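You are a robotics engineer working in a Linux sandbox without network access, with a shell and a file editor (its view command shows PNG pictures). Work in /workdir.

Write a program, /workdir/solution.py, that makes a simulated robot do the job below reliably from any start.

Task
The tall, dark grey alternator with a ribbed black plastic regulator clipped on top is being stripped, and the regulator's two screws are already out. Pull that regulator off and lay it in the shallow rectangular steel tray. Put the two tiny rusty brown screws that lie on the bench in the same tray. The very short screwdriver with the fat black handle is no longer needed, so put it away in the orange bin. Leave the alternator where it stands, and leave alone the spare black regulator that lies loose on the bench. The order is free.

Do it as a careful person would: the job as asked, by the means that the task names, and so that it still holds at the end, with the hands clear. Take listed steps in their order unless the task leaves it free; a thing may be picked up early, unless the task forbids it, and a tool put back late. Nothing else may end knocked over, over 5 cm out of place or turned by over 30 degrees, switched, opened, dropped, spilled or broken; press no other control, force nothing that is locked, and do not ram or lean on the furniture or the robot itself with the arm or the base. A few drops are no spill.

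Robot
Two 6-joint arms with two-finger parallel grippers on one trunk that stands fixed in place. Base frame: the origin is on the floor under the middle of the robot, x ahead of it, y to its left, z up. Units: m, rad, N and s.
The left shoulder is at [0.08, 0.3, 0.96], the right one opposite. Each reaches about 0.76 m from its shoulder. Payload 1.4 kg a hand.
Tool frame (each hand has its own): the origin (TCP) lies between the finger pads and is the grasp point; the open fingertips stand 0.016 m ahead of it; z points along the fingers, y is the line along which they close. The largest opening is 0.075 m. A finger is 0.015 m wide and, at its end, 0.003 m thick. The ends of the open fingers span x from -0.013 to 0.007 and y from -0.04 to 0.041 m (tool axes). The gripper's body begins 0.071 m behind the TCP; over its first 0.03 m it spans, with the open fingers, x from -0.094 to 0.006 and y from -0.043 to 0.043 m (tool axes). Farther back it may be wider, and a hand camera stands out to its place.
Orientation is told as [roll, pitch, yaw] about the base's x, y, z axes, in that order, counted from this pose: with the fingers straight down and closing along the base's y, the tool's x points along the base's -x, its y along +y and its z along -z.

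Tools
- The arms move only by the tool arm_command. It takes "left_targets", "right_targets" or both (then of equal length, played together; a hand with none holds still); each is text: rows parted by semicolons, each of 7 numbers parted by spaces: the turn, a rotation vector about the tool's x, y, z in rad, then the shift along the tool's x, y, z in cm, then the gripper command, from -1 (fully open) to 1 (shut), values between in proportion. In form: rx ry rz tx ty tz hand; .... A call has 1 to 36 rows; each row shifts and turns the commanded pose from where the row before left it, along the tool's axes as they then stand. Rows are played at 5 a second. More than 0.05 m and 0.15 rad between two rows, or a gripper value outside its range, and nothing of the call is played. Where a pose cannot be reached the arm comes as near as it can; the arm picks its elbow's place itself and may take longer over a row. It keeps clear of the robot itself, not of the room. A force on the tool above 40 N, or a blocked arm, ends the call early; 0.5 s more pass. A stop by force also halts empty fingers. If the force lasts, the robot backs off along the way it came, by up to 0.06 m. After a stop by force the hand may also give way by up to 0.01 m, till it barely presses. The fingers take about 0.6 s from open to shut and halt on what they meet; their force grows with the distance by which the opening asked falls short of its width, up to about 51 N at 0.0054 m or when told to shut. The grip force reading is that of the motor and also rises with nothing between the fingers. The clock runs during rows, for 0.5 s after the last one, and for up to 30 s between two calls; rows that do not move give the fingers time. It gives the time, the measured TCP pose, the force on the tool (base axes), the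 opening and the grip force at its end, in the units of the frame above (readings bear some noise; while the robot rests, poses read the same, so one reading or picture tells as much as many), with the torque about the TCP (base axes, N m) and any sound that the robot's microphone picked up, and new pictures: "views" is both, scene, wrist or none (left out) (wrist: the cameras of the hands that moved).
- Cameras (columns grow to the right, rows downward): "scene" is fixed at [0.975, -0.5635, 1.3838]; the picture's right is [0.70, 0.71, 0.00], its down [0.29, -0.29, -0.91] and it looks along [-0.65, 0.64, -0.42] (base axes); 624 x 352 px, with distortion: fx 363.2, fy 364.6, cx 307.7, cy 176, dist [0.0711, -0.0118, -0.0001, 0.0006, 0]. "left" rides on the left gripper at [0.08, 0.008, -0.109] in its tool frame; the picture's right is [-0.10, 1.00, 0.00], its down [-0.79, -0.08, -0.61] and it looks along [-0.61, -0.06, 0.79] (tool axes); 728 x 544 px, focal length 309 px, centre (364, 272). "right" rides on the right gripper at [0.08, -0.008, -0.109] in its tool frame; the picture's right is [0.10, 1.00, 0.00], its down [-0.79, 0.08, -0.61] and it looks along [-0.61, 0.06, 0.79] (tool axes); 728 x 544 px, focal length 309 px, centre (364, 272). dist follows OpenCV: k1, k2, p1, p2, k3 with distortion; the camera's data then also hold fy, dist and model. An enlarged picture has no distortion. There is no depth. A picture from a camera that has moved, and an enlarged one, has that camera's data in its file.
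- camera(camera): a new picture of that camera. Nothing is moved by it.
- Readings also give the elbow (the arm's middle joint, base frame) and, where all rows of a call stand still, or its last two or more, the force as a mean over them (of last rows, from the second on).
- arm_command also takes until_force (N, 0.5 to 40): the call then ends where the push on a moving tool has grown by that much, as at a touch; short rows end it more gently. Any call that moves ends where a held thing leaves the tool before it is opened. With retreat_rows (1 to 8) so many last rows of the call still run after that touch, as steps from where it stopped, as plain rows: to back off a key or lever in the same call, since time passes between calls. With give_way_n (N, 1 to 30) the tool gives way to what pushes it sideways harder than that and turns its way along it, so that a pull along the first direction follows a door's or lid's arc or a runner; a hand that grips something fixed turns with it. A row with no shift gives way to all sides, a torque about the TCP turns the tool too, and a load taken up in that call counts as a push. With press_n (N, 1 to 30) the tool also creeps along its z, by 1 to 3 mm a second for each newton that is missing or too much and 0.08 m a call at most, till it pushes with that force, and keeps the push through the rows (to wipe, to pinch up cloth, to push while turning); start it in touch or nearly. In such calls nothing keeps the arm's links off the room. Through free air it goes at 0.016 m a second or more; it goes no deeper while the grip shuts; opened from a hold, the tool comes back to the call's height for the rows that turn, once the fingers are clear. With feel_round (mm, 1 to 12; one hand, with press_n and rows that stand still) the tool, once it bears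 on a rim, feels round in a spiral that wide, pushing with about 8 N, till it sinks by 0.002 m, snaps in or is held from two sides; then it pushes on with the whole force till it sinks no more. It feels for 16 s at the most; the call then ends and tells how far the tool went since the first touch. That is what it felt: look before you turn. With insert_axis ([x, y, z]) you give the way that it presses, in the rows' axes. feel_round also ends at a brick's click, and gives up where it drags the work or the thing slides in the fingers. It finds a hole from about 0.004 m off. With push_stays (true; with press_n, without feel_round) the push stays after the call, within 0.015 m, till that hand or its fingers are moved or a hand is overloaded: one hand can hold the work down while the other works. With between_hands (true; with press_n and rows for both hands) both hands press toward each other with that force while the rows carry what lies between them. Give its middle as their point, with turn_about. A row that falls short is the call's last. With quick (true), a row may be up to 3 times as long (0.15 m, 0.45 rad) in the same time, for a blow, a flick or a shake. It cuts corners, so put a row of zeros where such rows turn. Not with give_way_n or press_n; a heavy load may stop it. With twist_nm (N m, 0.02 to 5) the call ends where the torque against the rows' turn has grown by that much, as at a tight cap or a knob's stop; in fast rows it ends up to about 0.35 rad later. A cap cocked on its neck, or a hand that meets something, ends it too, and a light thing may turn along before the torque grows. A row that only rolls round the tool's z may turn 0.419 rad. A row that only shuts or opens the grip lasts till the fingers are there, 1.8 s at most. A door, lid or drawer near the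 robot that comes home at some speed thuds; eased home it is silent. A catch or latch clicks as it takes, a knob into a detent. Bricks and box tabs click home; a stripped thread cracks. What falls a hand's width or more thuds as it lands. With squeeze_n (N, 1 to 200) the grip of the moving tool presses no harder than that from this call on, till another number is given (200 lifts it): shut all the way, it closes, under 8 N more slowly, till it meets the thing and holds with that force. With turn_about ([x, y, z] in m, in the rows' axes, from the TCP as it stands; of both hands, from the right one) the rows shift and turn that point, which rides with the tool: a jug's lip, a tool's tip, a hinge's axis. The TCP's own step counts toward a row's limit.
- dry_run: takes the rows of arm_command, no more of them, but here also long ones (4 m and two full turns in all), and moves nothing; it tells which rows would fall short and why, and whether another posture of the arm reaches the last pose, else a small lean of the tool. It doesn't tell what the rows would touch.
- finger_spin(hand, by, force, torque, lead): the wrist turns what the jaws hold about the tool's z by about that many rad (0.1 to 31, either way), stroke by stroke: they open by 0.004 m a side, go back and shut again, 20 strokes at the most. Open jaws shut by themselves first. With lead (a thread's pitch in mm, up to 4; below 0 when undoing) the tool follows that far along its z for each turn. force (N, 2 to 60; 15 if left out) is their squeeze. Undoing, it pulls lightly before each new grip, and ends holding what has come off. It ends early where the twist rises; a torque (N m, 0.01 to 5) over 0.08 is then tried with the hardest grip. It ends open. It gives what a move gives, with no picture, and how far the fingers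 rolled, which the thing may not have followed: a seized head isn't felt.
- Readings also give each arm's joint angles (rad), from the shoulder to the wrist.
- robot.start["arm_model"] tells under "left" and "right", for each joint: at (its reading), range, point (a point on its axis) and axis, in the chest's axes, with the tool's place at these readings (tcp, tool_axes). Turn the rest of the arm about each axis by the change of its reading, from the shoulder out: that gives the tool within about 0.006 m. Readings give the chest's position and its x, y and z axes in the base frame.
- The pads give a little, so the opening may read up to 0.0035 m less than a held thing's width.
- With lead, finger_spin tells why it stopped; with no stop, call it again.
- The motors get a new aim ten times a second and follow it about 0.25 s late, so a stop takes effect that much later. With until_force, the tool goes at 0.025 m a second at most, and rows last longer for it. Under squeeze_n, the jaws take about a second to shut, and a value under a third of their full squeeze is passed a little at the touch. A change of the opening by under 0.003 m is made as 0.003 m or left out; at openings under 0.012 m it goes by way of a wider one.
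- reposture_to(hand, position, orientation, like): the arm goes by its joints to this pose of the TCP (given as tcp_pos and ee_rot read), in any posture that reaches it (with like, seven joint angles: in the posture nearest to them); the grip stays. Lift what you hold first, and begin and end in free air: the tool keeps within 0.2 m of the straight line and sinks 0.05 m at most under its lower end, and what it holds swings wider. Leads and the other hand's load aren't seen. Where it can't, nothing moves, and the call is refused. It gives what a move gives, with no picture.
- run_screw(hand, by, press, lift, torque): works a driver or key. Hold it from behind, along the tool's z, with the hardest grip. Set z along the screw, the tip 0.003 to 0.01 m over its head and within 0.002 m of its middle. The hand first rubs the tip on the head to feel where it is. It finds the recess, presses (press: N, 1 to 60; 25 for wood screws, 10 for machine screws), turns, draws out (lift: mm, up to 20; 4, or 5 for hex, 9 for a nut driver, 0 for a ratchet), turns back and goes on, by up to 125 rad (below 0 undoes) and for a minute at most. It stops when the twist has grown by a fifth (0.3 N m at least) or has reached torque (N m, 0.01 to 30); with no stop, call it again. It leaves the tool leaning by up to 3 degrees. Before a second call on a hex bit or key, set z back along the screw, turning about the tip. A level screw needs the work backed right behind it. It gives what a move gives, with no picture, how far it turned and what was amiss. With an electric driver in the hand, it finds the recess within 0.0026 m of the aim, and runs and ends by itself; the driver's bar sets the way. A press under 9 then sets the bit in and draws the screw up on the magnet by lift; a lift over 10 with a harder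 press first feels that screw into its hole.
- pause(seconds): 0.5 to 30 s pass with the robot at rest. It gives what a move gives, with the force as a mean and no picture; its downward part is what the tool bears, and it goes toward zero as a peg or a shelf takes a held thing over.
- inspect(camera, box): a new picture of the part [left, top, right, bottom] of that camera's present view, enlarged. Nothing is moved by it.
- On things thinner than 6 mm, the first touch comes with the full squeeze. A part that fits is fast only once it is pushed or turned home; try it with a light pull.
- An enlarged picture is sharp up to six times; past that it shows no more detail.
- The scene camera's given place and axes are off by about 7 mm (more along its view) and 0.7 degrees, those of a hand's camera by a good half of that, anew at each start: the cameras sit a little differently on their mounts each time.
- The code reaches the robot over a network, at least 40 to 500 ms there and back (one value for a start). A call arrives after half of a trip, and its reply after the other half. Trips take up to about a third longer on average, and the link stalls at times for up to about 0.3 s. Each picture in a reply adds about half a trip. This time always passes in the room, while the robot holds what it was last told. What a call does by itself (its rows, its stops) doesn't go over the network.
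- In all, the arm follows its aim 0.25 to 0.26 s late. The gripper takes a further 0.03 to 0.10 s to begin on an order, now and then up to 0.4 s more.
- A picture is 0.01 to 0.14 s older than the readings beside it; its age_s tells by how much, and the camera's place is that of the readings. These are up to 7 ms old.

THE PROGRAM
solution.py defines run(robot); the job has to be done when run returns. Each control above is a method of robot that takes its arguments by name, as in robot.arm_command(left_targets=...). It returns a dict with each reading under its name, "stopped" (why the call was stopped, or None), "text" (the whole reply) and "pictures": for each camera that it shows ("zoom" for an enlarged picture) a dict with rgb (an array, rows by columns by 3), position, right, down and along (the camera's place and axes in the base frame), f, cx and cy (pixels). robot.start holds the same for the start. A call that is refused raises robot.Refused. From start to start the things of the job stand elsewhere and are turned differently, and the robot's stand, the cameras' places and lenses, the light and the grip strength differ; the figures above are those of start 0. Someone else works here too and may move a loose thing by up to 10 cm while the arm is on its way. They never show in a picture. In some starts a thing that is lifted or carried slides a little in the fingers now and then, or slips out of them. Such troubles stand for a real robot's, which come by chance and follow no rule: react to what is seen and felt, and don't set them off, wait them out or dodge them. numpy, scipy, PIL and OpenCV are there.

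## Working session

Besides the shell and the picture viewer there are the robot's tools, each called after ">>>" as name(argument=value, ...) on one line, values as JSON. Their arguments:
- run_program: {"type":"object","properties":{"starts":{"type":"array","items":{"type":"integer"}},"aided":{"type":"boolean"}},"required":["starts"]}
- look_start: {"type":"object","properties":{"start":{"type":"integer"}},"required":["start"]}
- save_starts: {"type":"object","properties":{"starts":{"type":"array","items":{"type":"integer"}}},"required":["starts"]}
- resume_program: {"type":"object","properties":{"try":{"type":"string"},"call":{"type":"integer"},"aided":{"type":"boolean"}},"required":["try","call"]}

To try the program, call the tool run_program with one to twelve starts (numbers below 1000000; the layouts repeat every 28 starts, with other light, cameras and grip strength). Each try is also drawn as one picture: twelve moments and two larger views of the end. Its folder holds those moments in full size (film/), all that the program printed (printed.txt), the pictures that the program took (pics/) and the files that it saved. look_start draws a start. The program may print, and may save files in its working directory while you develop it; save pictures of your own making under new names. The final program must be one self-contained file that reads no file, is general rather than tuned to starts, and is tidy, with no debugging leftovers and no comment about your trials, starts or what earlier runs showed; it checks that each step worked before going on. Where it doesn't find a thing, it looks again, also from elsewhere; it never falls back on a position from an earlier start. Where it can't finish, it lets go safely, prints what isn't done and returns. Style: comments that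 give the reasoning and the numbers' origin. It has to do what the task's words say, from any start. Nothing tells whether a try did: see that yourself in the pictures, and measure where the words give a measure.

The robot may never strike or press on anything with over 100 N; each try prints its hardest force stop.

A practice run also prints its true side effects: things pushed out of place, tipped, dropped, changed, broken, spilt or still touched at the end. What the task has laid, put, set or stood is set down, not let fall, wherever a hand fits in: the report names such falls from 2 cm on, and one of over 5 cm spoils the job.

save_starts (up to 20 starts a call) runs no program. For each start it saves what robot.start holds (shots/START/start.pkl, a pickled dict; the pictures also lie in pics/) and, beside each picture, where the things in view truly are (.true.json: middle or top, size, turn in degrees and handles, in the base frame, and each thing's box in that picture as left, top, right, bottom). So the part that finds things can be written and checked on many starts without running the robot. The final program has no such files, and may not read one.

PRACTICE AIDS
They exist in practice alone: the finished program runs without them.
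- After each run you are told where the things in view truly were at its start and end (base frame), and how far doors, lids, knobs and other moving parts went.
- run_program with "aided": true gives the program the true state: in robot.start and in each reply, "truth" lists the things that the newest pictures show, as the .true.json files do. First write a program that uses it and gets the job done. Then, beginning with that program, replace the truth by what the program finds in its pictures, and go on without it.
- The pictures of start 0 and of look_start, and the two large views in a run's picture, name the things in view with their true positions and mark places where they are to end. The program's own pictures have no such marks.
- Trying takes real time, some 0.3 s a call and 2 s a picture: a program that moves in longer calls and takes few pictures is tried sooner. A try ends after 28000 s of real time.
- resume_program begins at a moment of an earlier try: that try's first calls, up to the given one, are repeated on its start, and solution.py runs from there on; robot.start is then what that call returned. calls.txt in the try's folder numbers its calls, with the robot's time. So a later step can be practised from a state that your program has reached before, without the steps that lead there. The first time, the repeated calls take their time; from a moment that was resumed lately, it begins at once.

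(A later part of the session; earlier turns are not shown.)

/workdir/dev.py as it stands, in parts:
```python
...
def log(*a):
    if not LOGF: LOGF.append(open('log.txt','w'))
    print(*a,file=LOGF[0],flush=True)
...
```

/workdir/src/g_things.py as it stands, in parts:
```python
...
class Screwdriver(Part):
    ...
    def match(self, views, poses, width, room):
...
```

```bash
cd /workdir && cat src/b_views.py src/f_charts.py
```

```text
# ---------------------------------------------------------------- pictures

def edge_field(grey, blur):
    """Edge direction as a doubled-angle vector of length 0..1, so light-to-dark and dark-to-light
    count alike and clutter averages to zero. On the logarithm, black parts show their edges too."""
    smooth = cv2.GaussianBlur(np.log(grey + 25), (0, 0), blur)
    gx, gy = (cv2.Sobel(smooth, cv2.CV_32F, *d) * blur / 8 for d in ((1, 0), (0, 1)))
    size = np.hypot(gx, gy) + 1e-6
    weight = 1 / (size * (size + 0.06))  # half weight at a step of about 15 %
    return np.dstack([(gx * gx - gy * gy) * weight, 2 * gx * gy * weight])


def lightness(colours):
    """On the logarithm. The bin's shaded inside is not pale, but it is orange, which counts too."""
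    red, green, blue = np.moveaxis(colours, -1, 0)
    return np.log(colours.mean(-1) + 1.5 * np.clip(red - blue, 0, 3 * np.abs(green - blue)) + 25)


def sample(image, pixels):
    flat = pixels.reshape(-1, 1, 2).astype(np.float32)
    parts = [cv2.remap(image, flat[i:i + 30000], None, cv2.INTER_LINEAR)  # remap's size limit
             for i in range(0, len(flat), 30000)]
    return np.concatenate(parts).reshape(pixels.shape[:-1] + image.shape[2:])


class View:
    """A hand camera's picture and where it was taken from."""

    def __init__(self, picture, axes, place, balance=1.0):
        self.rgb = np.clip(picture["rgb"][..., :3] * balance + 0.5, 0, 255).astype(np.uint8)
        self.grey = self.rgb.mean(2, dtype=np.float32)
        self.axes, self.place, self.focal = axes, place, picture["f"]
        self.centre = np.array([picture["cx"], picture["cy"]]) - 0.5  # pixel i spans i..i+1
        self.clear = np.ones(self.grey.shape, np.float32)
        self.fields, self.backdrop = {}, None

    def covered(self, points, margin):
        """1 where a convex block in front of the camera shows; margin: 1 widens, 0 narrows it."""
        outline = cv2.convexHull(np.clip(self.pixels(points), -9999, 9999).astype(np.int32))
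        mask = cv2.fillConvexPoly(np.zeros_like(self.clear), outline, 1)
        return cv2.polylines(mask, [outline], True, margin, 9)

    def light(self):
        return lightness(self.rgb.astype(np.float32))

    def pixels(self, points):
        local = np.tensordot(points - self.place, self.axes, 1)
        return local[..., :2] / np.maximum(local[..., 2:], 0.01) * self.focal + self.centre

    def rays(self, pixels):
        flat = (np.asarray(pixels, float) - self.centre) / self.focal
        return unit(np.concatenate([flat, np.ones_like(flat[..., :1])], -1) @ self.axes.T)

    def sees(self, points):
        return sample(self.clear, self.pixels(points))

    def field(self, blur):
        if blur not in self.fields:
            self.fields[blur] = edge_field(self.grey, blur) * self.clear[..., None]
        return self.fields[blur]

    def edge_match(self, points, tangents, blur):
        """For each model point: 1 on a strong edge that runs its way, -1 on one across it."""
        pixels = self.pixels(points)
        du, dv = np.moveaxis(unit(self.pixels(points + 0.1 * MM * tangents) - pixels), -1, 0)
        field = sample(self.field(blur), pixels)
        return field[..., 0] * (dv * dv - du * du) - field[..., 1] * 2 * du * dv


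class Outline:
    """Edges of a model as evenly spaced points with their directions."""

    def __init__(self, lines, spacing):
        points, tangents = [], []
        for line in map(np.array, lines):
            for a, b in zip(line[:-1], line[1:]):
                count = max(1, round(distance(a, b) / spacing))
                points += [a + (b - a) * (i + 0.5) / count for i in range(count)]
                tangents += [unit(b - a)] * count
        self.points, self.tangents = np.array(points), np.array(tangents)

    def match(self, views, poses, blur):
        """Mean edge match of the model at each pose, over the points that the views see."""
        points, tangents = placed(self.points, poses), turned(self.tangents, poses)
        total = sum(v.edge_match(points, tangents, blur).sum(-1) for v in views)
        seen = sum(v.sees(points).sum(-1) for v in views)
        return total / np.maximum(seen, 0.7 * len(self.points))


# ---------------------------------------------------------------- charts

WHOLE_BENCH = (0.25, -0.6), (0.8, 0.6)  # all that the arms can reach
SHARED_BENCH = (0.3, -0.3), (0.62, 0.3)  # what both of them can


class Chart:
    """A level rectangle of the room as a picture: rows go along x, columns along y."""

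    def __init__(self, low, high, step):
        self.step = step
        self.xy = np.stack(np.meshgrid(np.arange(low[0], high[0], step),
                                       np.arange(low[1], high[1], step), indexing="ij"), -1)

    def level(self, z):
        return np.dstack([self.xy, np.full(self.xy.shape[:2], z)])

    def colours(self, views, z):
        """What each view shows of this level, and where it shows it: what lies at this very height
        comes out at the same place in all of them. Beyond 46 cm a pixel is too coarse (1.5 mm)."""
        points, colours, seen = self.level(z), [], []
        for view in views:
            offsets = points - view.place
            near = (offsets @ view.axes[:, 2] > 0.03) & (np.linalg.norm(offsets, axis=-1) < 0.46)
            blur = max(0.3, 0.4 * self.step * view.focal / 0.25)  # against aliasing
            colours.append(sample(cv2.GaussianBlur(view.rgb, (0, 0), blur), view.pixels(points)))
            seen.append((view.sees(points) > 0.5) & near)
        return np.array(colours, np.float32), np.array(seen)

    def paleness(self, views, z):
        """Near 1 where this level is as pale and grey as the bench, less where dark or coloured."""
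        colours, seen = self.colours(views, z)
        colour = (colours * seen[..., None]).sum(0) / np.maximum(seen.sum(0), 1)[..., None]
        colour = cv2.GaussianBlur(colour.astype(np.float32), (0, 0), 2 * MM / self.step)
        return colour.min(2) / np.maximum(colour.max(2), 0.66 * np.percentile(colour, 85) + 1)

    def at(self, image, points):
        """What an image of the chart's size holds below these points."""
        return sample(image, (points[:, :2] - self.xy[0, 0])[:, ::-1] / self.step)

    def lightest(self, views, room, height):
        """A place is empty if some view sees through it to something light. Of many views the
        second lightest is taken, as one may have something light in its way."""
        colours, seen = self.colours(views, room.bench + height)
        seen &= [~room.walled_off(view.place, self.level(room.bench + height)) for view in views]
        light = np.sort(lightness(colours) * seen, axis=0)[::-1]
        light = np.where(seen.sum(0) > 3, light[1 % len(views)], light[0])
        return np.where(seen.any(0), light, lightness(np.full(3, 100)))  # unseen: neither

    def edges(self, views, z):
        """The views' mean edge field at this level; edges at other heights wash out."""
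        colours, seen = self.colours(views, z)
        seen = np.array([cv2.erode(s.astype(np.float32), np.ones((5, 5))) for s in seen])[..., None]
        fields = np.array([edge_field(colour.mean(2), 0.7) for colour in colours])
        return cv2.GaussianBlur((fields * seen).sum(0) / (seen.sum(0) + 0.5), (0, 0), 0.7)

    def correlate(self, image, points, weights):
        """The weighted sum of the image over a pattern of points, laid at every place."""
        cells = np.round(points[:, :2] / self.step).astype(int)
        reach = np.abs(cells).max()
        kernel = np.zeros((2 * reach + 1,) * 2, np.float32)
        np.add.at(kernel, tuple(cells.T + reach), weights)
        return cv2.filter2D(np.ascontiguousarray(image, np.float32), -1, kernel,
                            borderType=cv2.BORDER_CONSTANT)

    def peaks(self, rating, count, apart):
        """Row and column of the highest places that are the best within this distance."""
        window = np.ones((2 * round(apart / self.step) + 1,) * 2)
        cells = np.argwhere((rating == cv2.dilate(rating, window)) & (rating > 0))
        return cells[np.argsort(-rating[tuple(cells.T)])[:count]]

    def best_poses(self, rate, poses, count):
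        """The best few of these poses, shifted to any place; rate(pose) rates all its shifts."""
        rating, best = np.zeros(self.xy.shape[:2]), np.zeros(self.xy.shape[:2], int)
        for index, pose in enumerate(poses):
            new = rate(pose)
            best[new > rating] = index
            rating = np.maximum(rating, new)
        return [np.r_[self.xy[i, j], poses[best[i, j]][2:]]
                for i, j in self.peaks(rating, count, 0.01)]
```

```bash
cd /workdir && grep -v -e 'find steel' -e 'find orange' -e route -e 'step' runs/069_start142/log.txt | cut -c1-150 | sed -n '1,135p'
```

```text
calibrated 832 0.23
bench 0.8833
  find regulator on the alternator 14 0.26 [ 480   28 1024] [12  0  0] | 0.08 [ 638  162 1025] [-168    0    0] | 0.07 [ 725  288 1025] [174   0   0]
  find screwdriver 14 0.58 [520 232 899] [-1  0  0] | 0.31 [523 395 899] [134   0   0] | 0.15 [668 -98 899] [-27   0   0]
  find screw 14 0.85 [415 -55 891] [0 0 0] | 0.81 [ 396 -169  891] [0 0 0] | 0.72 [ 397 -170  887] [0 0 0]
  find screw 14 0.81 [ 396 -169  891] [0 0 0] | 0.72 [ 397 -170  887] [0 0 0] | 0.38 [ 457 -391  887] [0 0 0]
== screw
STATE 18 advance screw
  stance right (array([402.8, -80.7, 997.6,  64.6,  15. ,   0. ]), 'room 65.0')
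   look01 right
  stance right (array([391.6, -71.2, 997.6,  34.6,  15. ,   0. ]), 'room 71.2')
   look02 right
  stance right (array([386.6, -57.3, 997.6,   4.6,  15. ,   0. ]), 'room 49.6')
   look03 right
  find screw 3 1.28 [415 -54 891] [0 0 0] | 1.24 [416 -53 887] [0 0 0] | 0.16 [560 104 891] [0 0 0]
  stance right (array([414. , -54.7, 885.1,  34.7,  21. ,   0. ]), 'room 8.3')
  stance right (array([414. , -54.7, 885.1,  34.7,  21. ,   0. ]), 'room 8.3')
   look04 right
   zoom05 right
  find screw 1 0.44 [495  -3 891] [0 0 0] | 0.26 [472 -65 887] [0 0 0] | 0.16 [465 -68 891] [0 0 0]
  stance right (array([402.8, -79.7, 997.6,  64.7,  15. ,   0. ]), 'room 64.2')
   look06 right
  stance right (array([391.6, -70.2, 997.6,  34.7,  15. ,   0. ]), 'room 70.9')
   look07 right
  stance right (array([386.6, -56.3, 997.6,   4.7,  15. ,   0. ]), 'room 49.3')
   look08 right
  find screw 3 0.82 [474 -47 887] [0 0 0] | 0.77 [471 -48 891] [0 0 0] | 0.12 [ 562 -201  887] [0 0 0]
  stance right (array([456. , -80. , 990.7,  61.4,  20. ,   0. ]), 'room 51.9')
   look09 right
  stance right (array([441.9, -66.6, 990.7,  31.4,  20. ,   0. ]), 'room 34.7')
   look10 right
  stance right (array([419. , -48.4, 982.6,   1.4,  30. ,   0. ]), 'room 25.9')
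   look11 right
  find screw 6 0.81 [475 -47 887] [0 0 0] | 0.71 [472 -49 891] [0 0 0] | 0.28 [580 -80 891] [0 0 0]
  stance right (array([473.5, -43.4, 889.6,  -8.6,  15. ,  25. ]), 'room 3.9')
   look12 right
   zoom13 right
  find screw 1 1.26 [472 -47 887] [0 0 0] | 1.25 [468 -48 891] [0 0 0] | 0.26 [462 -74 887] [0 0 0]
   sideways -0.9
   creep [  1.8   7.  -10.2] [ 0.3  2.8 -2.8] [-1.9 -1.4  1.4]
   creep [ 1.3  3.4 -4.3] [ 0.6  3.1 -2.6] [-1.  -0.5  0.1]
   creep [ 0.7  0.6 -0.7] [ 1.2  3.4 -3. ] [-6.4 -3.6 -0.2]
  grip 0.0 [-2.  -2.2  0.9]
TROUBLE the fingers shut to 0.0 mm at the screw
== screw
STATE 51 advance screw
  stance right (array([456.8, -79.2, 990.7,  61.5,  20. ,   0. ]), 'room 50.9')
   look14 right
  stance right (array([442.6, -65.8, 990.7,  31.5,  20. ,   0. ]), 'room 33.7')
   look15 right
  stance right (array([419.7, -47.5, 982.6,   1.5,  30. ,   0. ]), 'room 24.9')
   look16 right
  find screw 3 1.21 [478 -39 887] [0 0 0] | 1.06 [476 -41 891] [0 0 0] | 0.28 [ 616 -194  887] [0 0 0]
  stance right (array([480.8, -37.7, 890.4, 122. ,  27. , -25. ]), 'room 4.3')
  stance right (array([480.8, -37.7, 890.4, 122. ,  27. , -25. ]), 'room 4.3')
   look17 right
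   zoom18 right
  find screw 1 1.35 [482 -38 887] [0 0 0] | 1.34 [484 -43 891] [0 0 0] | 0.83 [526   0 891] [0 0 0]
   sideways 4.1
   creep [ -1.9   7.  -11.9] [-1.5  1.2 -4.9] [5.5 0.3 1.8]
   creep [-0.8  3.3 -8.4] [-1.5  1.2 -5.5] [ 1.  -0.7  1.8]
   creep [-0.3  0.8 -5.5] [-1.9  1.5 -6. ] [ 0.6 -1.   1.4]
   creep [ 0.3 -0.2 -3. ] [-1.6  1.2 -6.5] [ 0.6 -1.7  1.2]
   creep [ 0.6 -0.3  0.2] [-1.1  0.9 -5.8] [-0.7 -0.7  1.7]
  grip 0.0 [-5.3 -2.4  0.8]
TROUBLE the fingers shut to 0.0 mm at the screw
== screw
STATE 72 advance screw
  stance right (array([459.7, -78.9, 987. ,  61.9,  25. ,   0. ]), 'room 54.0')
   look19 right
  stance right (array([449.7, -57.8, 990.7,  31.9,  20. ,   0. ]), 'room 24.5')
   look20 right
  stance right (array([ 422.5,  -39.9, 1014.2,    1.9,   25. ,    0. ]), 'room 24.6')
   look21 right
  find screw 3 1.13 [483 -30 887] [0 0 0] | 1.02 [480 -32 891] [0 0 0] | 0.40 [ 610 -186  891] [0 0 0]
  stance right (array([482. , -26.1, 891.6,  42.6,  45. ,  25. ]), 'room 1.9')
  stance right (array([482. , -26.1, 891.6,  42.6,  45. ,  25. ]), 'room 1.9')
   look22 right
   zoom23 right
  find screw 1 0.71 [477 -39 887] [0 0 0] | 0.56 [505 -84 891] [0 0 0] | 0.55 [506 -14 891] [0 0 0]
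   sideways 1.0
   creep [ 5.7  9.8 -5.8] [ 3.6  3.3 -0.2] [-7.  -2.1  1.4]
   creep [ 2.2  4.7 -2.8] [ 3.2  3.5 -0.6] [-7.2 -3.8  0.1]
   creep [ 0.8  1.1 -0. ] [ 3.7  4.2 -0.4] [-2.9 -2.5 -0.1]
   creep [-0.1 -0.4  0.3] [ 3.5  3.6 -0.2] [-3.9 -1.7 -0.9]
  grip 0.0 [-1.6 -1.1  2. ]
TROUBLE the fingers shut to 0.0 mm at the screw
== screw
STATE 91 advance screw
  stance right (array([462. , -71.8, 987. ,  62.5,  25. ,   0. ]), 'room 46.4')
   look24 right
  stance right (array([444.2, -55.5, 987. ,  32.5,  25. ,   0. ]), 'room 29.4')
   look25 right
  stance right (array([429.7, -42.5, 982.6,  12.5,  30. ,   0. ]), 'room 21.4')
   look26 right
  find screw 3 1.08 [478 -27 887] [0 0 0] | 0.96 [475 -29 891] [0 0 0] | 0.21 [602  37 891] [0 0 0]
  stance right None
  stance left None
  stance left None
  stance right (array([496.5, -20.4, 887.4,  10. ,  15. ,  46. ]), 'room 4.7')
   creep [ 3.2 -0.  -1.3] [ 2.7  0.8 -1.2] [-2.1 -0.4  0.4]
   creep [-0.3 -0.9 -0.1] [ 2.1  0.  -1.2] [-6.1 -0.7 -0.1]
   creep [ -5.5  28.6 -10.1] [ 2.1  0.  -1.2] [-6.1 -0.7 -0.1]
   creep [ -8.6  27.3 -10.7] [-0.8  2.9 -4.1] [-0.6 -0.8  1.6]
   creep [ -7.7  20.6 -10.2] [-1.9  2.5 -5.9] [ 1.5 -2.   1.7]
   creep [-4.2 14.  -6.4] [-1.   1.9 -5.2] [-0.6 -0.1  1.1]
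   creep [-2.   7.8 -3.4] [-0.8  2.1 -4.8] [-1.  -1.6  1. ]
   creep [-1.3  1.6 -2.4] [-1.8  2.1 -6.6] [ 0.4 -1.6  2.1]
   creep [ 0.2  0.4 -0.2] [-1.4  2.3 -6.3] [ 0.6 -0.2  1.7]
   creep [-27.3  -4.5  -0.2] [-1.4  2.3 -6.3] [ 0.6 -0.2  1.7]
   creep [-25.   -4.1   3.9] [-5.8  1.5 -2.8] [ 7.2 -0.2  1. ]
   creep [-24.2  -3.9   4.1] [-8.1  0.5 -1.6] [ 7.7  1.4 -0.2]
   creep [-22.6  -3.4   3.6] [-7.5  0.  -0.8] [ 8.6  0.7 -1.1]
   creep [-20.8  -2.8   3.9] [-7.2 -0.4  0.7] [6.3 1.1 0. ]
   creep [-17.6  -1.8   3.4] [-5.8 -0.4  1.5] [ 5.9  0.4 -0.1]
   creep [-13.6  -0.9   3.2] [-5.3 -0.1  2.9] [ 6.5  1.7 -0.8]
   creep [-8.1  0.9  3.1] [-3.5  1.3  4.4] [ 5.8  0.5 -1.2]
   creep [-0.8 -0.1  1.5] [-1.8  0.9  5.5] [ 5.9  0.8 -2. ]
   creep [-0.4  0.1  1.2] [-2.3  0.9  6.3] [ 6.3  1.4 -1.2]
   creep [ 0.8  0.5 -0. ] [-1.3  1.6  6.2] [ 0.  -0.2 -2.1]
== screw
STATE 119 advance screw
  stance right (array([448.1, -62.8, 990.7,  63.8,  20. ,   0. ]), 'room 36.3')
   look27 right
  stance right (array([433.4, -49.9, 990.7,  33.8,  20. ,   0. ]), 'room 31.9')
   look28 right
  stance right (array([409.8, -32.7, 982.6,   3.8,  30. ,   0. ]), 'room 30.0')
   look29 right
  find screw 3 1.23 [462 -23 887] [0 0 0] | 1.14 [460 -25 891] [0 0 0] | 0.26 [590 128 887] [0 0 0]
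  stance right None
  stance left None
  stance left None
  stance right (array([478.9, -18.5, 887.1,   5. ,  10. ,  46. ]), 'room 6.7')
   creep [ 1.8  0.2 -1.1] [ 1.4  0.9 -1.1] [-0.1  0.7  0.3]
   creep [-0.2 -0.2  0.1] [ 1.   0.7 -1. ] [-5.4 -1.   0.5]
```

```bash
cd /workdir && cat > t76.py <<'E'
import glob,re,numpy as np
rows=[]
for f in sorted(glob.glob('runs/0[4-9]*/log.txt')):
    cur=None;st=None;fnd=None;miss=None
    for l in open(f):
        if l.startswith('== '):cur=l[3:].strip()
        if l.startswith('STATE') and 'advance' in l: cur=l.split('advance')[1].strip()
        m=re.match(r'\s+stance (\w+) \(array\(\[(.*?)\]\), .room (.*?).\)',l)
        if m: st=(m[1],[float(x) for x in m[2].split(',')],float(m[3]))
        m=re.match(r'\s+find screw [36] (\S+) \[(.*?)\]',l)
        if m: fnd=[int(x) for x in m[2].split()]
        if l.startswith('bench'): b=float(l.split()[1])*1e3
        m=re.match(r'\s+creep \[(.*?)\]',l)
        if m: miss=m[1]
        m=re.match(r'\s+grip (\S+)',l)
        if m and cur=='screw' and st and len(st[1])==6: rows.append((f[5:-8],st,float(m[1]),fnd,b,miss))
import collections
c=collections.defaultdict(list)
for r in rows:
    s=r[1][1];lying=r[3] and r[3][2]-r[4]<6
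    c[(abs(s[5])>5,s[4]>50,bool(lying))].append(2<r[2]<14)
for k in sorted(c):print('tilt,flat,lying',k,len(c[k]),sum(c[k]))
for r in rows:
    s=r[1][1]
    if (abs(s[5])>5 or not 2<r[2]<14) and r[0]>'050':print(r[0],r[1][0][0],np.round(s[3:]),'z-b %.1f'%(s[2]-r[4]),'room',r[1][2],'w',r[2],'h',r[3] and round(r[3][2]-r[4]),r[5])
E
python t76.py
```

```text
tilt,flat,lying (False, False, False) 53 52
tilt,flat,lying (False, False, True) 13 12
tilt,flat,lying (False, True, False) 10 9
tilt,flat,lying (False, True, True) 4 1
tilt,flat,lying (True, False, False) 2 1
tilt,flat,lying (True, False, True) 7 1
057_start123 r [31. 27.  0.] z-b 2.3 room 10.2 w 0.0 h 8  1.3  0.4 -2.3
069_start140 r [-1. 15. 25.] z-b 6.3 room 5.3 w 8.6 h 4 -0.2  0.3 -2.2
069_start142 r [-9. 15. 25.] z-b 6.3 room 3.9 w 0.0 h 4  0.7  0.6 -0.7
069_start142 r [122.  27. -25.] z-b 7.1 room 4.3 w 0.0 h 4  0.6 -0.3  0.2
069_start142 r [43. 45. 25.] z-b 8.3 room 1.9 w 0.0 h 4 -0.1 -0.4  0.3
069_start142 r [26. 75.  0.] z-b 4.9 room 13.1 w 0.0 h 4 0.9 0.6 0.9
069_start142 r [ 6. 81.  0.] z-b 5.0 room 8.8 w 0.7 h 8 -0.3 -0.4  0.1
069_start143 r [-7. 39.  0.] z-b 3.1 room 12.1 w 1.4 h 4 -3.3 -0.3 -1.4
```

```bash
cd /workdir && grep -v -e 'find steel' -e 'find orange' -e route -e 'step' runs/069_start142/log.txt | cut -c1-130 | awk '/creep/{c=$0;next} {if(c)print c;c="";print}' | grep -v -e "stance.*9[89][0-9]\.[0-9]*,.*room" | sed -n '88,150p'; echo ......;  grep -v -e 'find steel' -e 'find orange' -e route -e 'step' runs/069_start142/log.txt | cut -c1-130 | awk '/creep/{c=$0;next} {if(c)print c;c="";print}' | grep -v -e "stance.*9[89][0-9]\.[0-9]*,.*room" | grep -B14 -A16 'grip 0.7'; echo ....; grep -v -e 'find steel' -e 'find orange' -e route -e 'step' runs/069_start143/log.txt | cut -c1-130 | awk '/creep/{c=$0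;next} {if(c)print c;c="";print}' | grep -v -e "stance.*9[89][0-9]\.[0-9]*,.*room" | grep -B12 -A16 'grip 1.4'
```

```text
  stance right (array([478.9, -18.5, 887.1,   5. ,  10. ,  46. ]), 'room 6.7')
   creep [ 0.5 -0.4 -0.1] [-1.2  1.5  4.8] [ 5.4  1.1 -0.9]
== screw
STATE 149 advance screw
   look30 right
   look31 right
   look32 right
  find screw 3 0.82 [436 -23 887] [0 0 0] | 0.77 [434 -25 891] [0 0 0] | 0.21 [582 -79 887] [0 0 0]
  stance right (array([440.8, -20.7, 888.2,  26.4,  75. ,   0. ]), 'room 13.1')
  stance right (array([440.8, -20.7, 888.2,  26.4,  75. ,   0. ]), 'room 13.1')
   look33 right
   creep [0.9 0.6 0.9] [2.9 2.1 0.6] [-4.3 -1.7  2.5]
  grip 0.0 [-2.4 -0.3  2.5]
TROUBLE the fingers shut to 0.0 mm at the screw
== screw
STATE 170 advance screw
   look34 right
   look35 right
   look36 right
  find screw 3 1.29 [ 396 -169  891] [0 0 0] | 1.26 [ 398 -168  887] [0 0 0] | 0.58 [443 -19 891] [0 0 0]
  stance right (array([ 399.6, -168.3,  887.5,   11.3,   57. ,    0. ]), 'room 12.5')
  stance right (array([ 399.6, -168.3,  887.5,   11.3,   57. ,    0. ]), 'room 12.5')
   look37 right
   zoom38 right
  find screw 1 1.05 [ 449 -158  887] [0 0 0] | 0.95 [ 395 -168  891] [0 0 0] | 0.66 [ 413 -166  891] [0 0 0]
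   sideways -1.2
   creep [-0.8 -0.3 -0.9] [2.9 2.2 2.8] [-3.4 -1.   0.6]
  grip 8.8 [-0.7  0.2  2. ]
   lift [-2.  -1.5 -5.1] 8.8 [-0.4  0.4 -1.8]
STATE 191 picked screw right
  stance right (array([ 474.2, -121.4,  890.9,    1.8,   47.3,    0. ]), 'room 12.3')
   look39 right
   creep [-0.3 -0.3 -0.4] [-2.   0.8 -4.6] [0.9 0.2 2. ]
== screw
STATE 204 advance screw
   look40 right
   look41 right
   look42 right
  find screw 3 1.95 [ 468 -120  891] [0 0 0] | 1.80 [ 470 -119  887] [0 0 0] | 0.57 [446 -16 887] [0 0 0]
== screwdriver
STATE 211 advance screwdriver
  stance left (array([ 497.2,  249.7, 1005.6,  -38.4,   15. ,    0. ]), 'room 86.4')
   look43 left
  stance left (array([ 491.3,  236.2, 1005.6,   -8.4,   15. ,    0. ]), 'room 80.7')
   look44 left
  stance left (array([ 493. ,  221.5, 1005.6,   21.6,   15. ,    0. ]), 'room 65.1')
   look45 left
  find screwdriver 3 0.91 [524 232 899] [1 0 0] | 0.91 [524 232 899] [1 0 0] | 0.08 [558 321 899] [78  0  0]
  find fallen screwdriver 3 0.67 [526 231 896] [ 0 -2  0] | 0.19 [590 169 907] [160  30   0] | 0.12 [618 152 898] [72 12  0]
  stance left (array([529.5, 231.8, 889.8,   0.7,  30. ,   0. ]), 'room 60.2')
  stance left (array([529.5, 231.8, 889.8,   0.7,  30. ,   0. ]), 'room 60.2')
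   look46 left
  find screwdriver 1 0.89 [519 235 899] [1 0 0] | 0.87 [520 235 899] [2 0 0] | 0.77 [518 235 899] [7 0 0]
   sideways -3.1
   creep [ 1.  -0.7  2.8] [ 0.  -0.1  3.4] [0.7 0.  0. ]
  grip 25.9 [-1.4  0.9  0. ]
   lift [ -4.3   1.2 -12.9] 25.9 [-0.4  0.8 -3.7]
STATE 234 picked screwdriver left
  stance left (array([419.4, -54.8, 889.3,  20. ,  32. ,   0. ]), 'room 7.2')
   look47 left
   creep [-2.3  3.1 -2. ] [-3.2  4.8 -9.3] [ 3.4 -4.7  4.3]
== screwdriver
STATE 255 advance screwdriver
......
  stance right (array([ 448.8, -270.4, 1005.6,   36.5,   15. ,    0. ]), 'room 53.0')
   look55 right
  find screwdriver 3 1.08 [ 473 -254  899] [-1  0  0] | 1.07 [ 472 -254  899] [-1  0  0] | 0.18 [ 418 -149  899] [-86   0   0]
  find fallen screwdriver 3 0.72 [ 474 -254  899] [ 0 -2  0] | 0.72 [ 473 -254  899] [ 0 -2  0] | 0.70 [ 472 -254  902] [-1 -5  0]
== screw
STATE 299 advance screw
   look56 right
   look57 right
   look58 right
  find screw 3 1.07 [444 -17 891] [0 0 0] | 0.75 [447 -15 887] [0 0 0] | 0.27 [584 -81 887] [0 0 0]
  stance right (array([450. , -16.5, 888.3,   6.4,  81. ,   0. ]), 'room 8.8')
  stance right (array([450. , -16.5, 888.3,   6.4,  81. ,   0. ]), 'room 8.8')
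   look59 right
   creep [-0.3 -0.4  0.1] [ 1.9  1.9 -0.8] [-1.5 -0.7  2.8]
  grip 0.7 [-1.3 -0.7  2.5]
TROUBLE the fingers shut to 0.7 mm at the screw
== screw
STATE 319 advance screw
   look60 right
   look61 right
   look62 right
  find screw 3 0.93 [455 -17 891] [0 0 0] | 0.69 [458 -16 887] [0 0 0] | 0.25 [583 -81 887] [0 0 0]
  stance right (array([461.2, -15.4, 888.3,  15.6,  87. ,   0. ]), 'room 4.5')
  stance right (array([461.2, -15.4, 888.3,  15.6,  87. ,   0. ]), 'room 4.5')
   look63 right
   creep [-0.6 -0.  -0.5] [ 1.   1.8 -3.5] [-2.9 -0.6  3.2]
  grip 11.2 [-1.9 -1.7  0.3]
   lift [ 2.8 -2.1 -2.7] 11.2 [ 1.6  1.6 -3.5]
STATE 338 picked screw right
  stance right (array([ 474.2, -156.3,  886. ,   -8.5,   43.1,    0. ]), 'room 9.7')
   look64 right
....
   look08 right
  find screw 3 0.77 [ 511 -109  877] [0 0 0] | 0.67 [ 509 -109  881] [0 0 0] | 0.15 [ 574 -131  877] [0 0 0]
   look09 right
   look10 right
   look11 right
  find screw 6 0.83 [ 512 -110  877] [0 0 0] | 0.78 [ 509 -111  881] [0 0 0] | 0.18 [654 -25 877] [0 0 0]
  stance right (array([ 513.3, -110.2,  876.4,   -7.2,   39. ,    0. ]), 'room 12.1')
   look12 right
   zoom13 right
  find screw 1 1.29 [ 509 -108  877] [0 0 0] | 0.80 [ 501 -107  881] [0 0 0] | 0.46 [583 -35 881] [0 0 0]
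   sideways -1.7
   creep [-3.3 -0.3 -1.4] [-7.8 -3.1 -9. ] [3.9 2.2 4.1]
  grip 1.4 [-2.1 -0.9  2.1]
TROUBLE the fingers shut to 1.4 mm at the screw
== screw
STATE 58 advance screw
   look14 right
   look15 right
   look16 right
  find screw 3 1.23 [ 503 -106  877] [0 0 0] | 0.75 [ 500 -107  881] [0 0 0] | 0.23 [672 -26 877] [0 0 0]
  stance right (array([ 502.8, -106.3,  875.6,    3.6,   27. ,    0. ]), 'room 12.2')
  stance right (array([ 502.8, -106.3,  875.6,    3.6,   27. ,    0. ]), 'room 12.2')
   look17 right
   zoom18 right
  find screw 1 1.38 [ 502 -107  877] [0 0 0] | 1.35 [ 497 -108  881] [0 0 0] | 0.55 [575 -33 877] [0 0 0]
   sideways 0.9
   creep [-0.1  0.3 -1.2] [-1.5 -0.1 -9. ] [0.1 0.5 3.7]
  grip 11.3 [2.5 1.1 5.8]
   lift [-0.7 -0.9 -5.1] 11.3 [-4.9 -2.4 -3.5]
```

```bash
cd /workdir && cat reg.py t75.py dev.py | head -120
```

```text
# regression cases from logs: cases(pattern, name) -> (run, line no, views, room, logged entries)
exec(open('load.py').read())
import re,os
log=lambda *a:None
def entries(line):
    out=[]
    for m in re.finditer(r'(-?\d\.\d\d) \[([^\]]*)\] \[([^\]]*)\]',line):
        p=np.array(m[2].split(),float)/1e3;a=np.array(m[3].split(),float)*DEG
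        out.append((float(m[1]),posed(p,*a)))
    return out
def cases(pat,name,kmin=2,kmax=9):
    for run in sorted(glob.glob('runs/'+pat)):
        if not os.path.exists(run+'/data.pkl') or not os.path.exists(run+'/log.txt'): continue
        d=pickle.load(open(run+'/data.pkl','rb'))
        if not d.get('balanced'): continue
        room=Room.__new__(Room);vs=[unpack(x) for x in d['survey']]
        room.bench=d['bench'];room.front=float(np.percentile(d['points'][:,0],2));room.first_views=room.views=vs;room.first_poses={};room.poses={};room.snags=[];room.posts={}
        looks=[]
        for i,line in enumerate(open(run+'/log.txt'),1):
            m=re.match(r'\s+look(\d+)',line)
            if m: looks.append(m[1])
            m=re.match(r'  find ([a-z ]+) (\d+) ',line)
            if not m: continue
            k=int(m[2]);e=entries(line)
            if k==14 and e and not looks:
                t={'steel tray':TRAY,'orange bin':BIN,'regulator on the alternator':SEATED,'screwdriver':SCREWDRIVER}.get(m[1])
                if t and t not in room.first_poses:
                    room.first_poses[t]=e[0][1]
                    if t is not SCREWDRIVER: room.note(t,e[0][1])
            elif k==3 and e and e[0][0]>.4 and m[1] in('steel tray','orange bin'): room.note(TRAY if m[1][0]=='s' else BIN,e[0][1])
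            if m[1]==name and kmin<=k<=kmax and looks:
                yield run[5:],i,(lambda ns=looks[-k:]:[unpack(pickle.load(open(f'{run}/look{n}.pkl','rb'))) for n in ns]),room,e
exec(open('reg.py').read())
n=0
for pat in sys.argv[1:]:
  for run,i,vs,room,e in cases(pat,'screwdriver'):
    if not e or SCREWDRIVER not in room.first_poses or ALTERNATOR not in room.poses: continue
    if e[0][0]>.6 and (i+len(run))%3: continue
    views=vs();aim=[]
    for v in views:
        r=v.rays(np.array([370.,157.]));aim.append(v.place+r*(room.bench+.016-v.place[2])/r[2])
    ax=np.array(room.posts[ALTERNATOR][0][:2]);o=[]
    for a,p in SCREWDRIVER.rated(views,around(np.mean(aim,0)),room):
        if all(distance(p[:2],q[:2])>.012 for _,q in o): o.append((a,p))
    old=e[0][1]
    print(run,i,'old %.2f %d %d %d ||'%(e[0][0],*((old[:2]-ax)*1e3),wrap(old[3])/DEG),' | '.join('%.2f %d %d %d'%(a,*((p[:2]-ax)*1e3),wrap(p[3])/DEG) for a,p in o[:3] if a>.24),flush=True)
import pickle
np.set_printoptions(linewidth=170,suppress=True,precision=1)
LOGF=[]
def log(*a):
    if not LOGF: LOGF.append(open('log.txt','w'))
    print(*a,file=LOGF[0],flush=True)
def pack(v): return dict(rgb=v.rgb,axes=v.axes,place=v.place,f=v.focal,cx=v.centre[0]+.5,cy=v.centre[1]+.5,clear=v.clear.astype(np.uint8))
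def unpack(d):
    v=View(d,d['axes'],d['place']);v.clear=d['clear'].astype(np.float32);return v
def _dev():
    n=[0]
    def wrap_(name):
        f=getattr(Hand,name)
        def g(self,*a,**k):
            v=f(self,*a,**k);n[0]+=1
            pickle.dump(pack(v),open('%s%02d.pkl'%(name,n[0]),'wb'));log('   %s%02d'%(name,n[0]),self.side);return v
        setattr(Hand,name,g)
    wrap_('look');wrap_('zoom')
    ri=Room.__init__
    def init(self,P,views):
        ri(self,P,views);pickle.dump(dict(points=P,bench=self.bench,survey=[pack(v) for v in views],balanced=1),open('data.pkl','wb'))
    Room.__init__=init
if __name__!='__main__': _dev()

# state dumps for the resume harness: state_CALL.pkl
def _things():
    d={n:o for n,o in globals().items() if isinstance(o,Thing)};d.update(S0=SCREWS[0],S1=SCREWS[1],D1=DRIVER_FORMS[1],L1=LOOSE[1],L2=LOOSE[2]);return d
class _Robot:
    def __init__(s,r): s.r=r;s.n=0;s.start=r.start;s.Refused=r.Refused
    def __getattr__(s,k):
        def f(**a):
            s.n+=1;return getattr(s.r,k)(**a)
        return f
def dump_state(job,tag):
    class P(pickle.Pickler):
        def persistent_id(s,o):
            if isinstance(o,type) and o.__module__==__name__ and o.__name__ in globals(): return ('g',o.__name__)
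            if isinstance(o,Thing): return ('t',next(n for n,t in _things().items() if t is o))
            if isinstance(o,View): return ('v',next((i for i,v in enumerate(job.room.first_views) if v is o),0))
            if isinstance(o,_Robot): return ('r',0)
    n=job.hands[0].robot.n;P(open('state%03d.pkl'%n,'wb')).dump(job);log('STATE',n,tag)
def load_state(folder,n,robot=None):
    vs=[unpack(x) for x in pickle.load(open(folder+'/data.pkl','rb'))['survey']]
    class U(pickle.Unpickler):
        def persistent_load(s,p): return {'g':globals(),'t':_things(),'v':vs,'r':[robot]}[p[0]][p[1]]
    job=U(open(folder+'/state%03d.pkl'%n,'rb')).load();job.room.views=job.room.first_views
    job.room.__dict__.setdefault('snags',[])
    if 'first_poses' not in job.room.__dict__:
        job.room.first_poses={};job.room.first_poses={SCREWDRIVER:max(((SCREWDRIVER.match(showing(vs,p),p[None],3*MM,job.room)[0],p) for p in SCREWDRIVER.find(vs,WHOLE_BENCH,job.room,.7)),key=lambda e:e[0])[1]}
    for h in job.hands:
        if h.load is not None and not hasattr(h.load,'width'): h.load.width=h.reading.opening
        if h.load is not None and not hasattr(h.load,'body'): h.load.body=h.load.points[:len(h.load.part.body)]
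    return job
def _dev2():
    global run
    r0,adv,pk=run,Job.advance,Job.pick
    run=lambda robot:r0(_Robot(robot))
    def advance(job,part): dump_state(job,'advance '+part.name);return adv(job,part)
    def pick(job,hand,part,form): pk(job,hand,part,form);dump_state(job,'picked %s %s'%(part.name,hand.side))
    Job.advance,Job.pick=advance,pick
if __name__!='__main__': _dev2()
```

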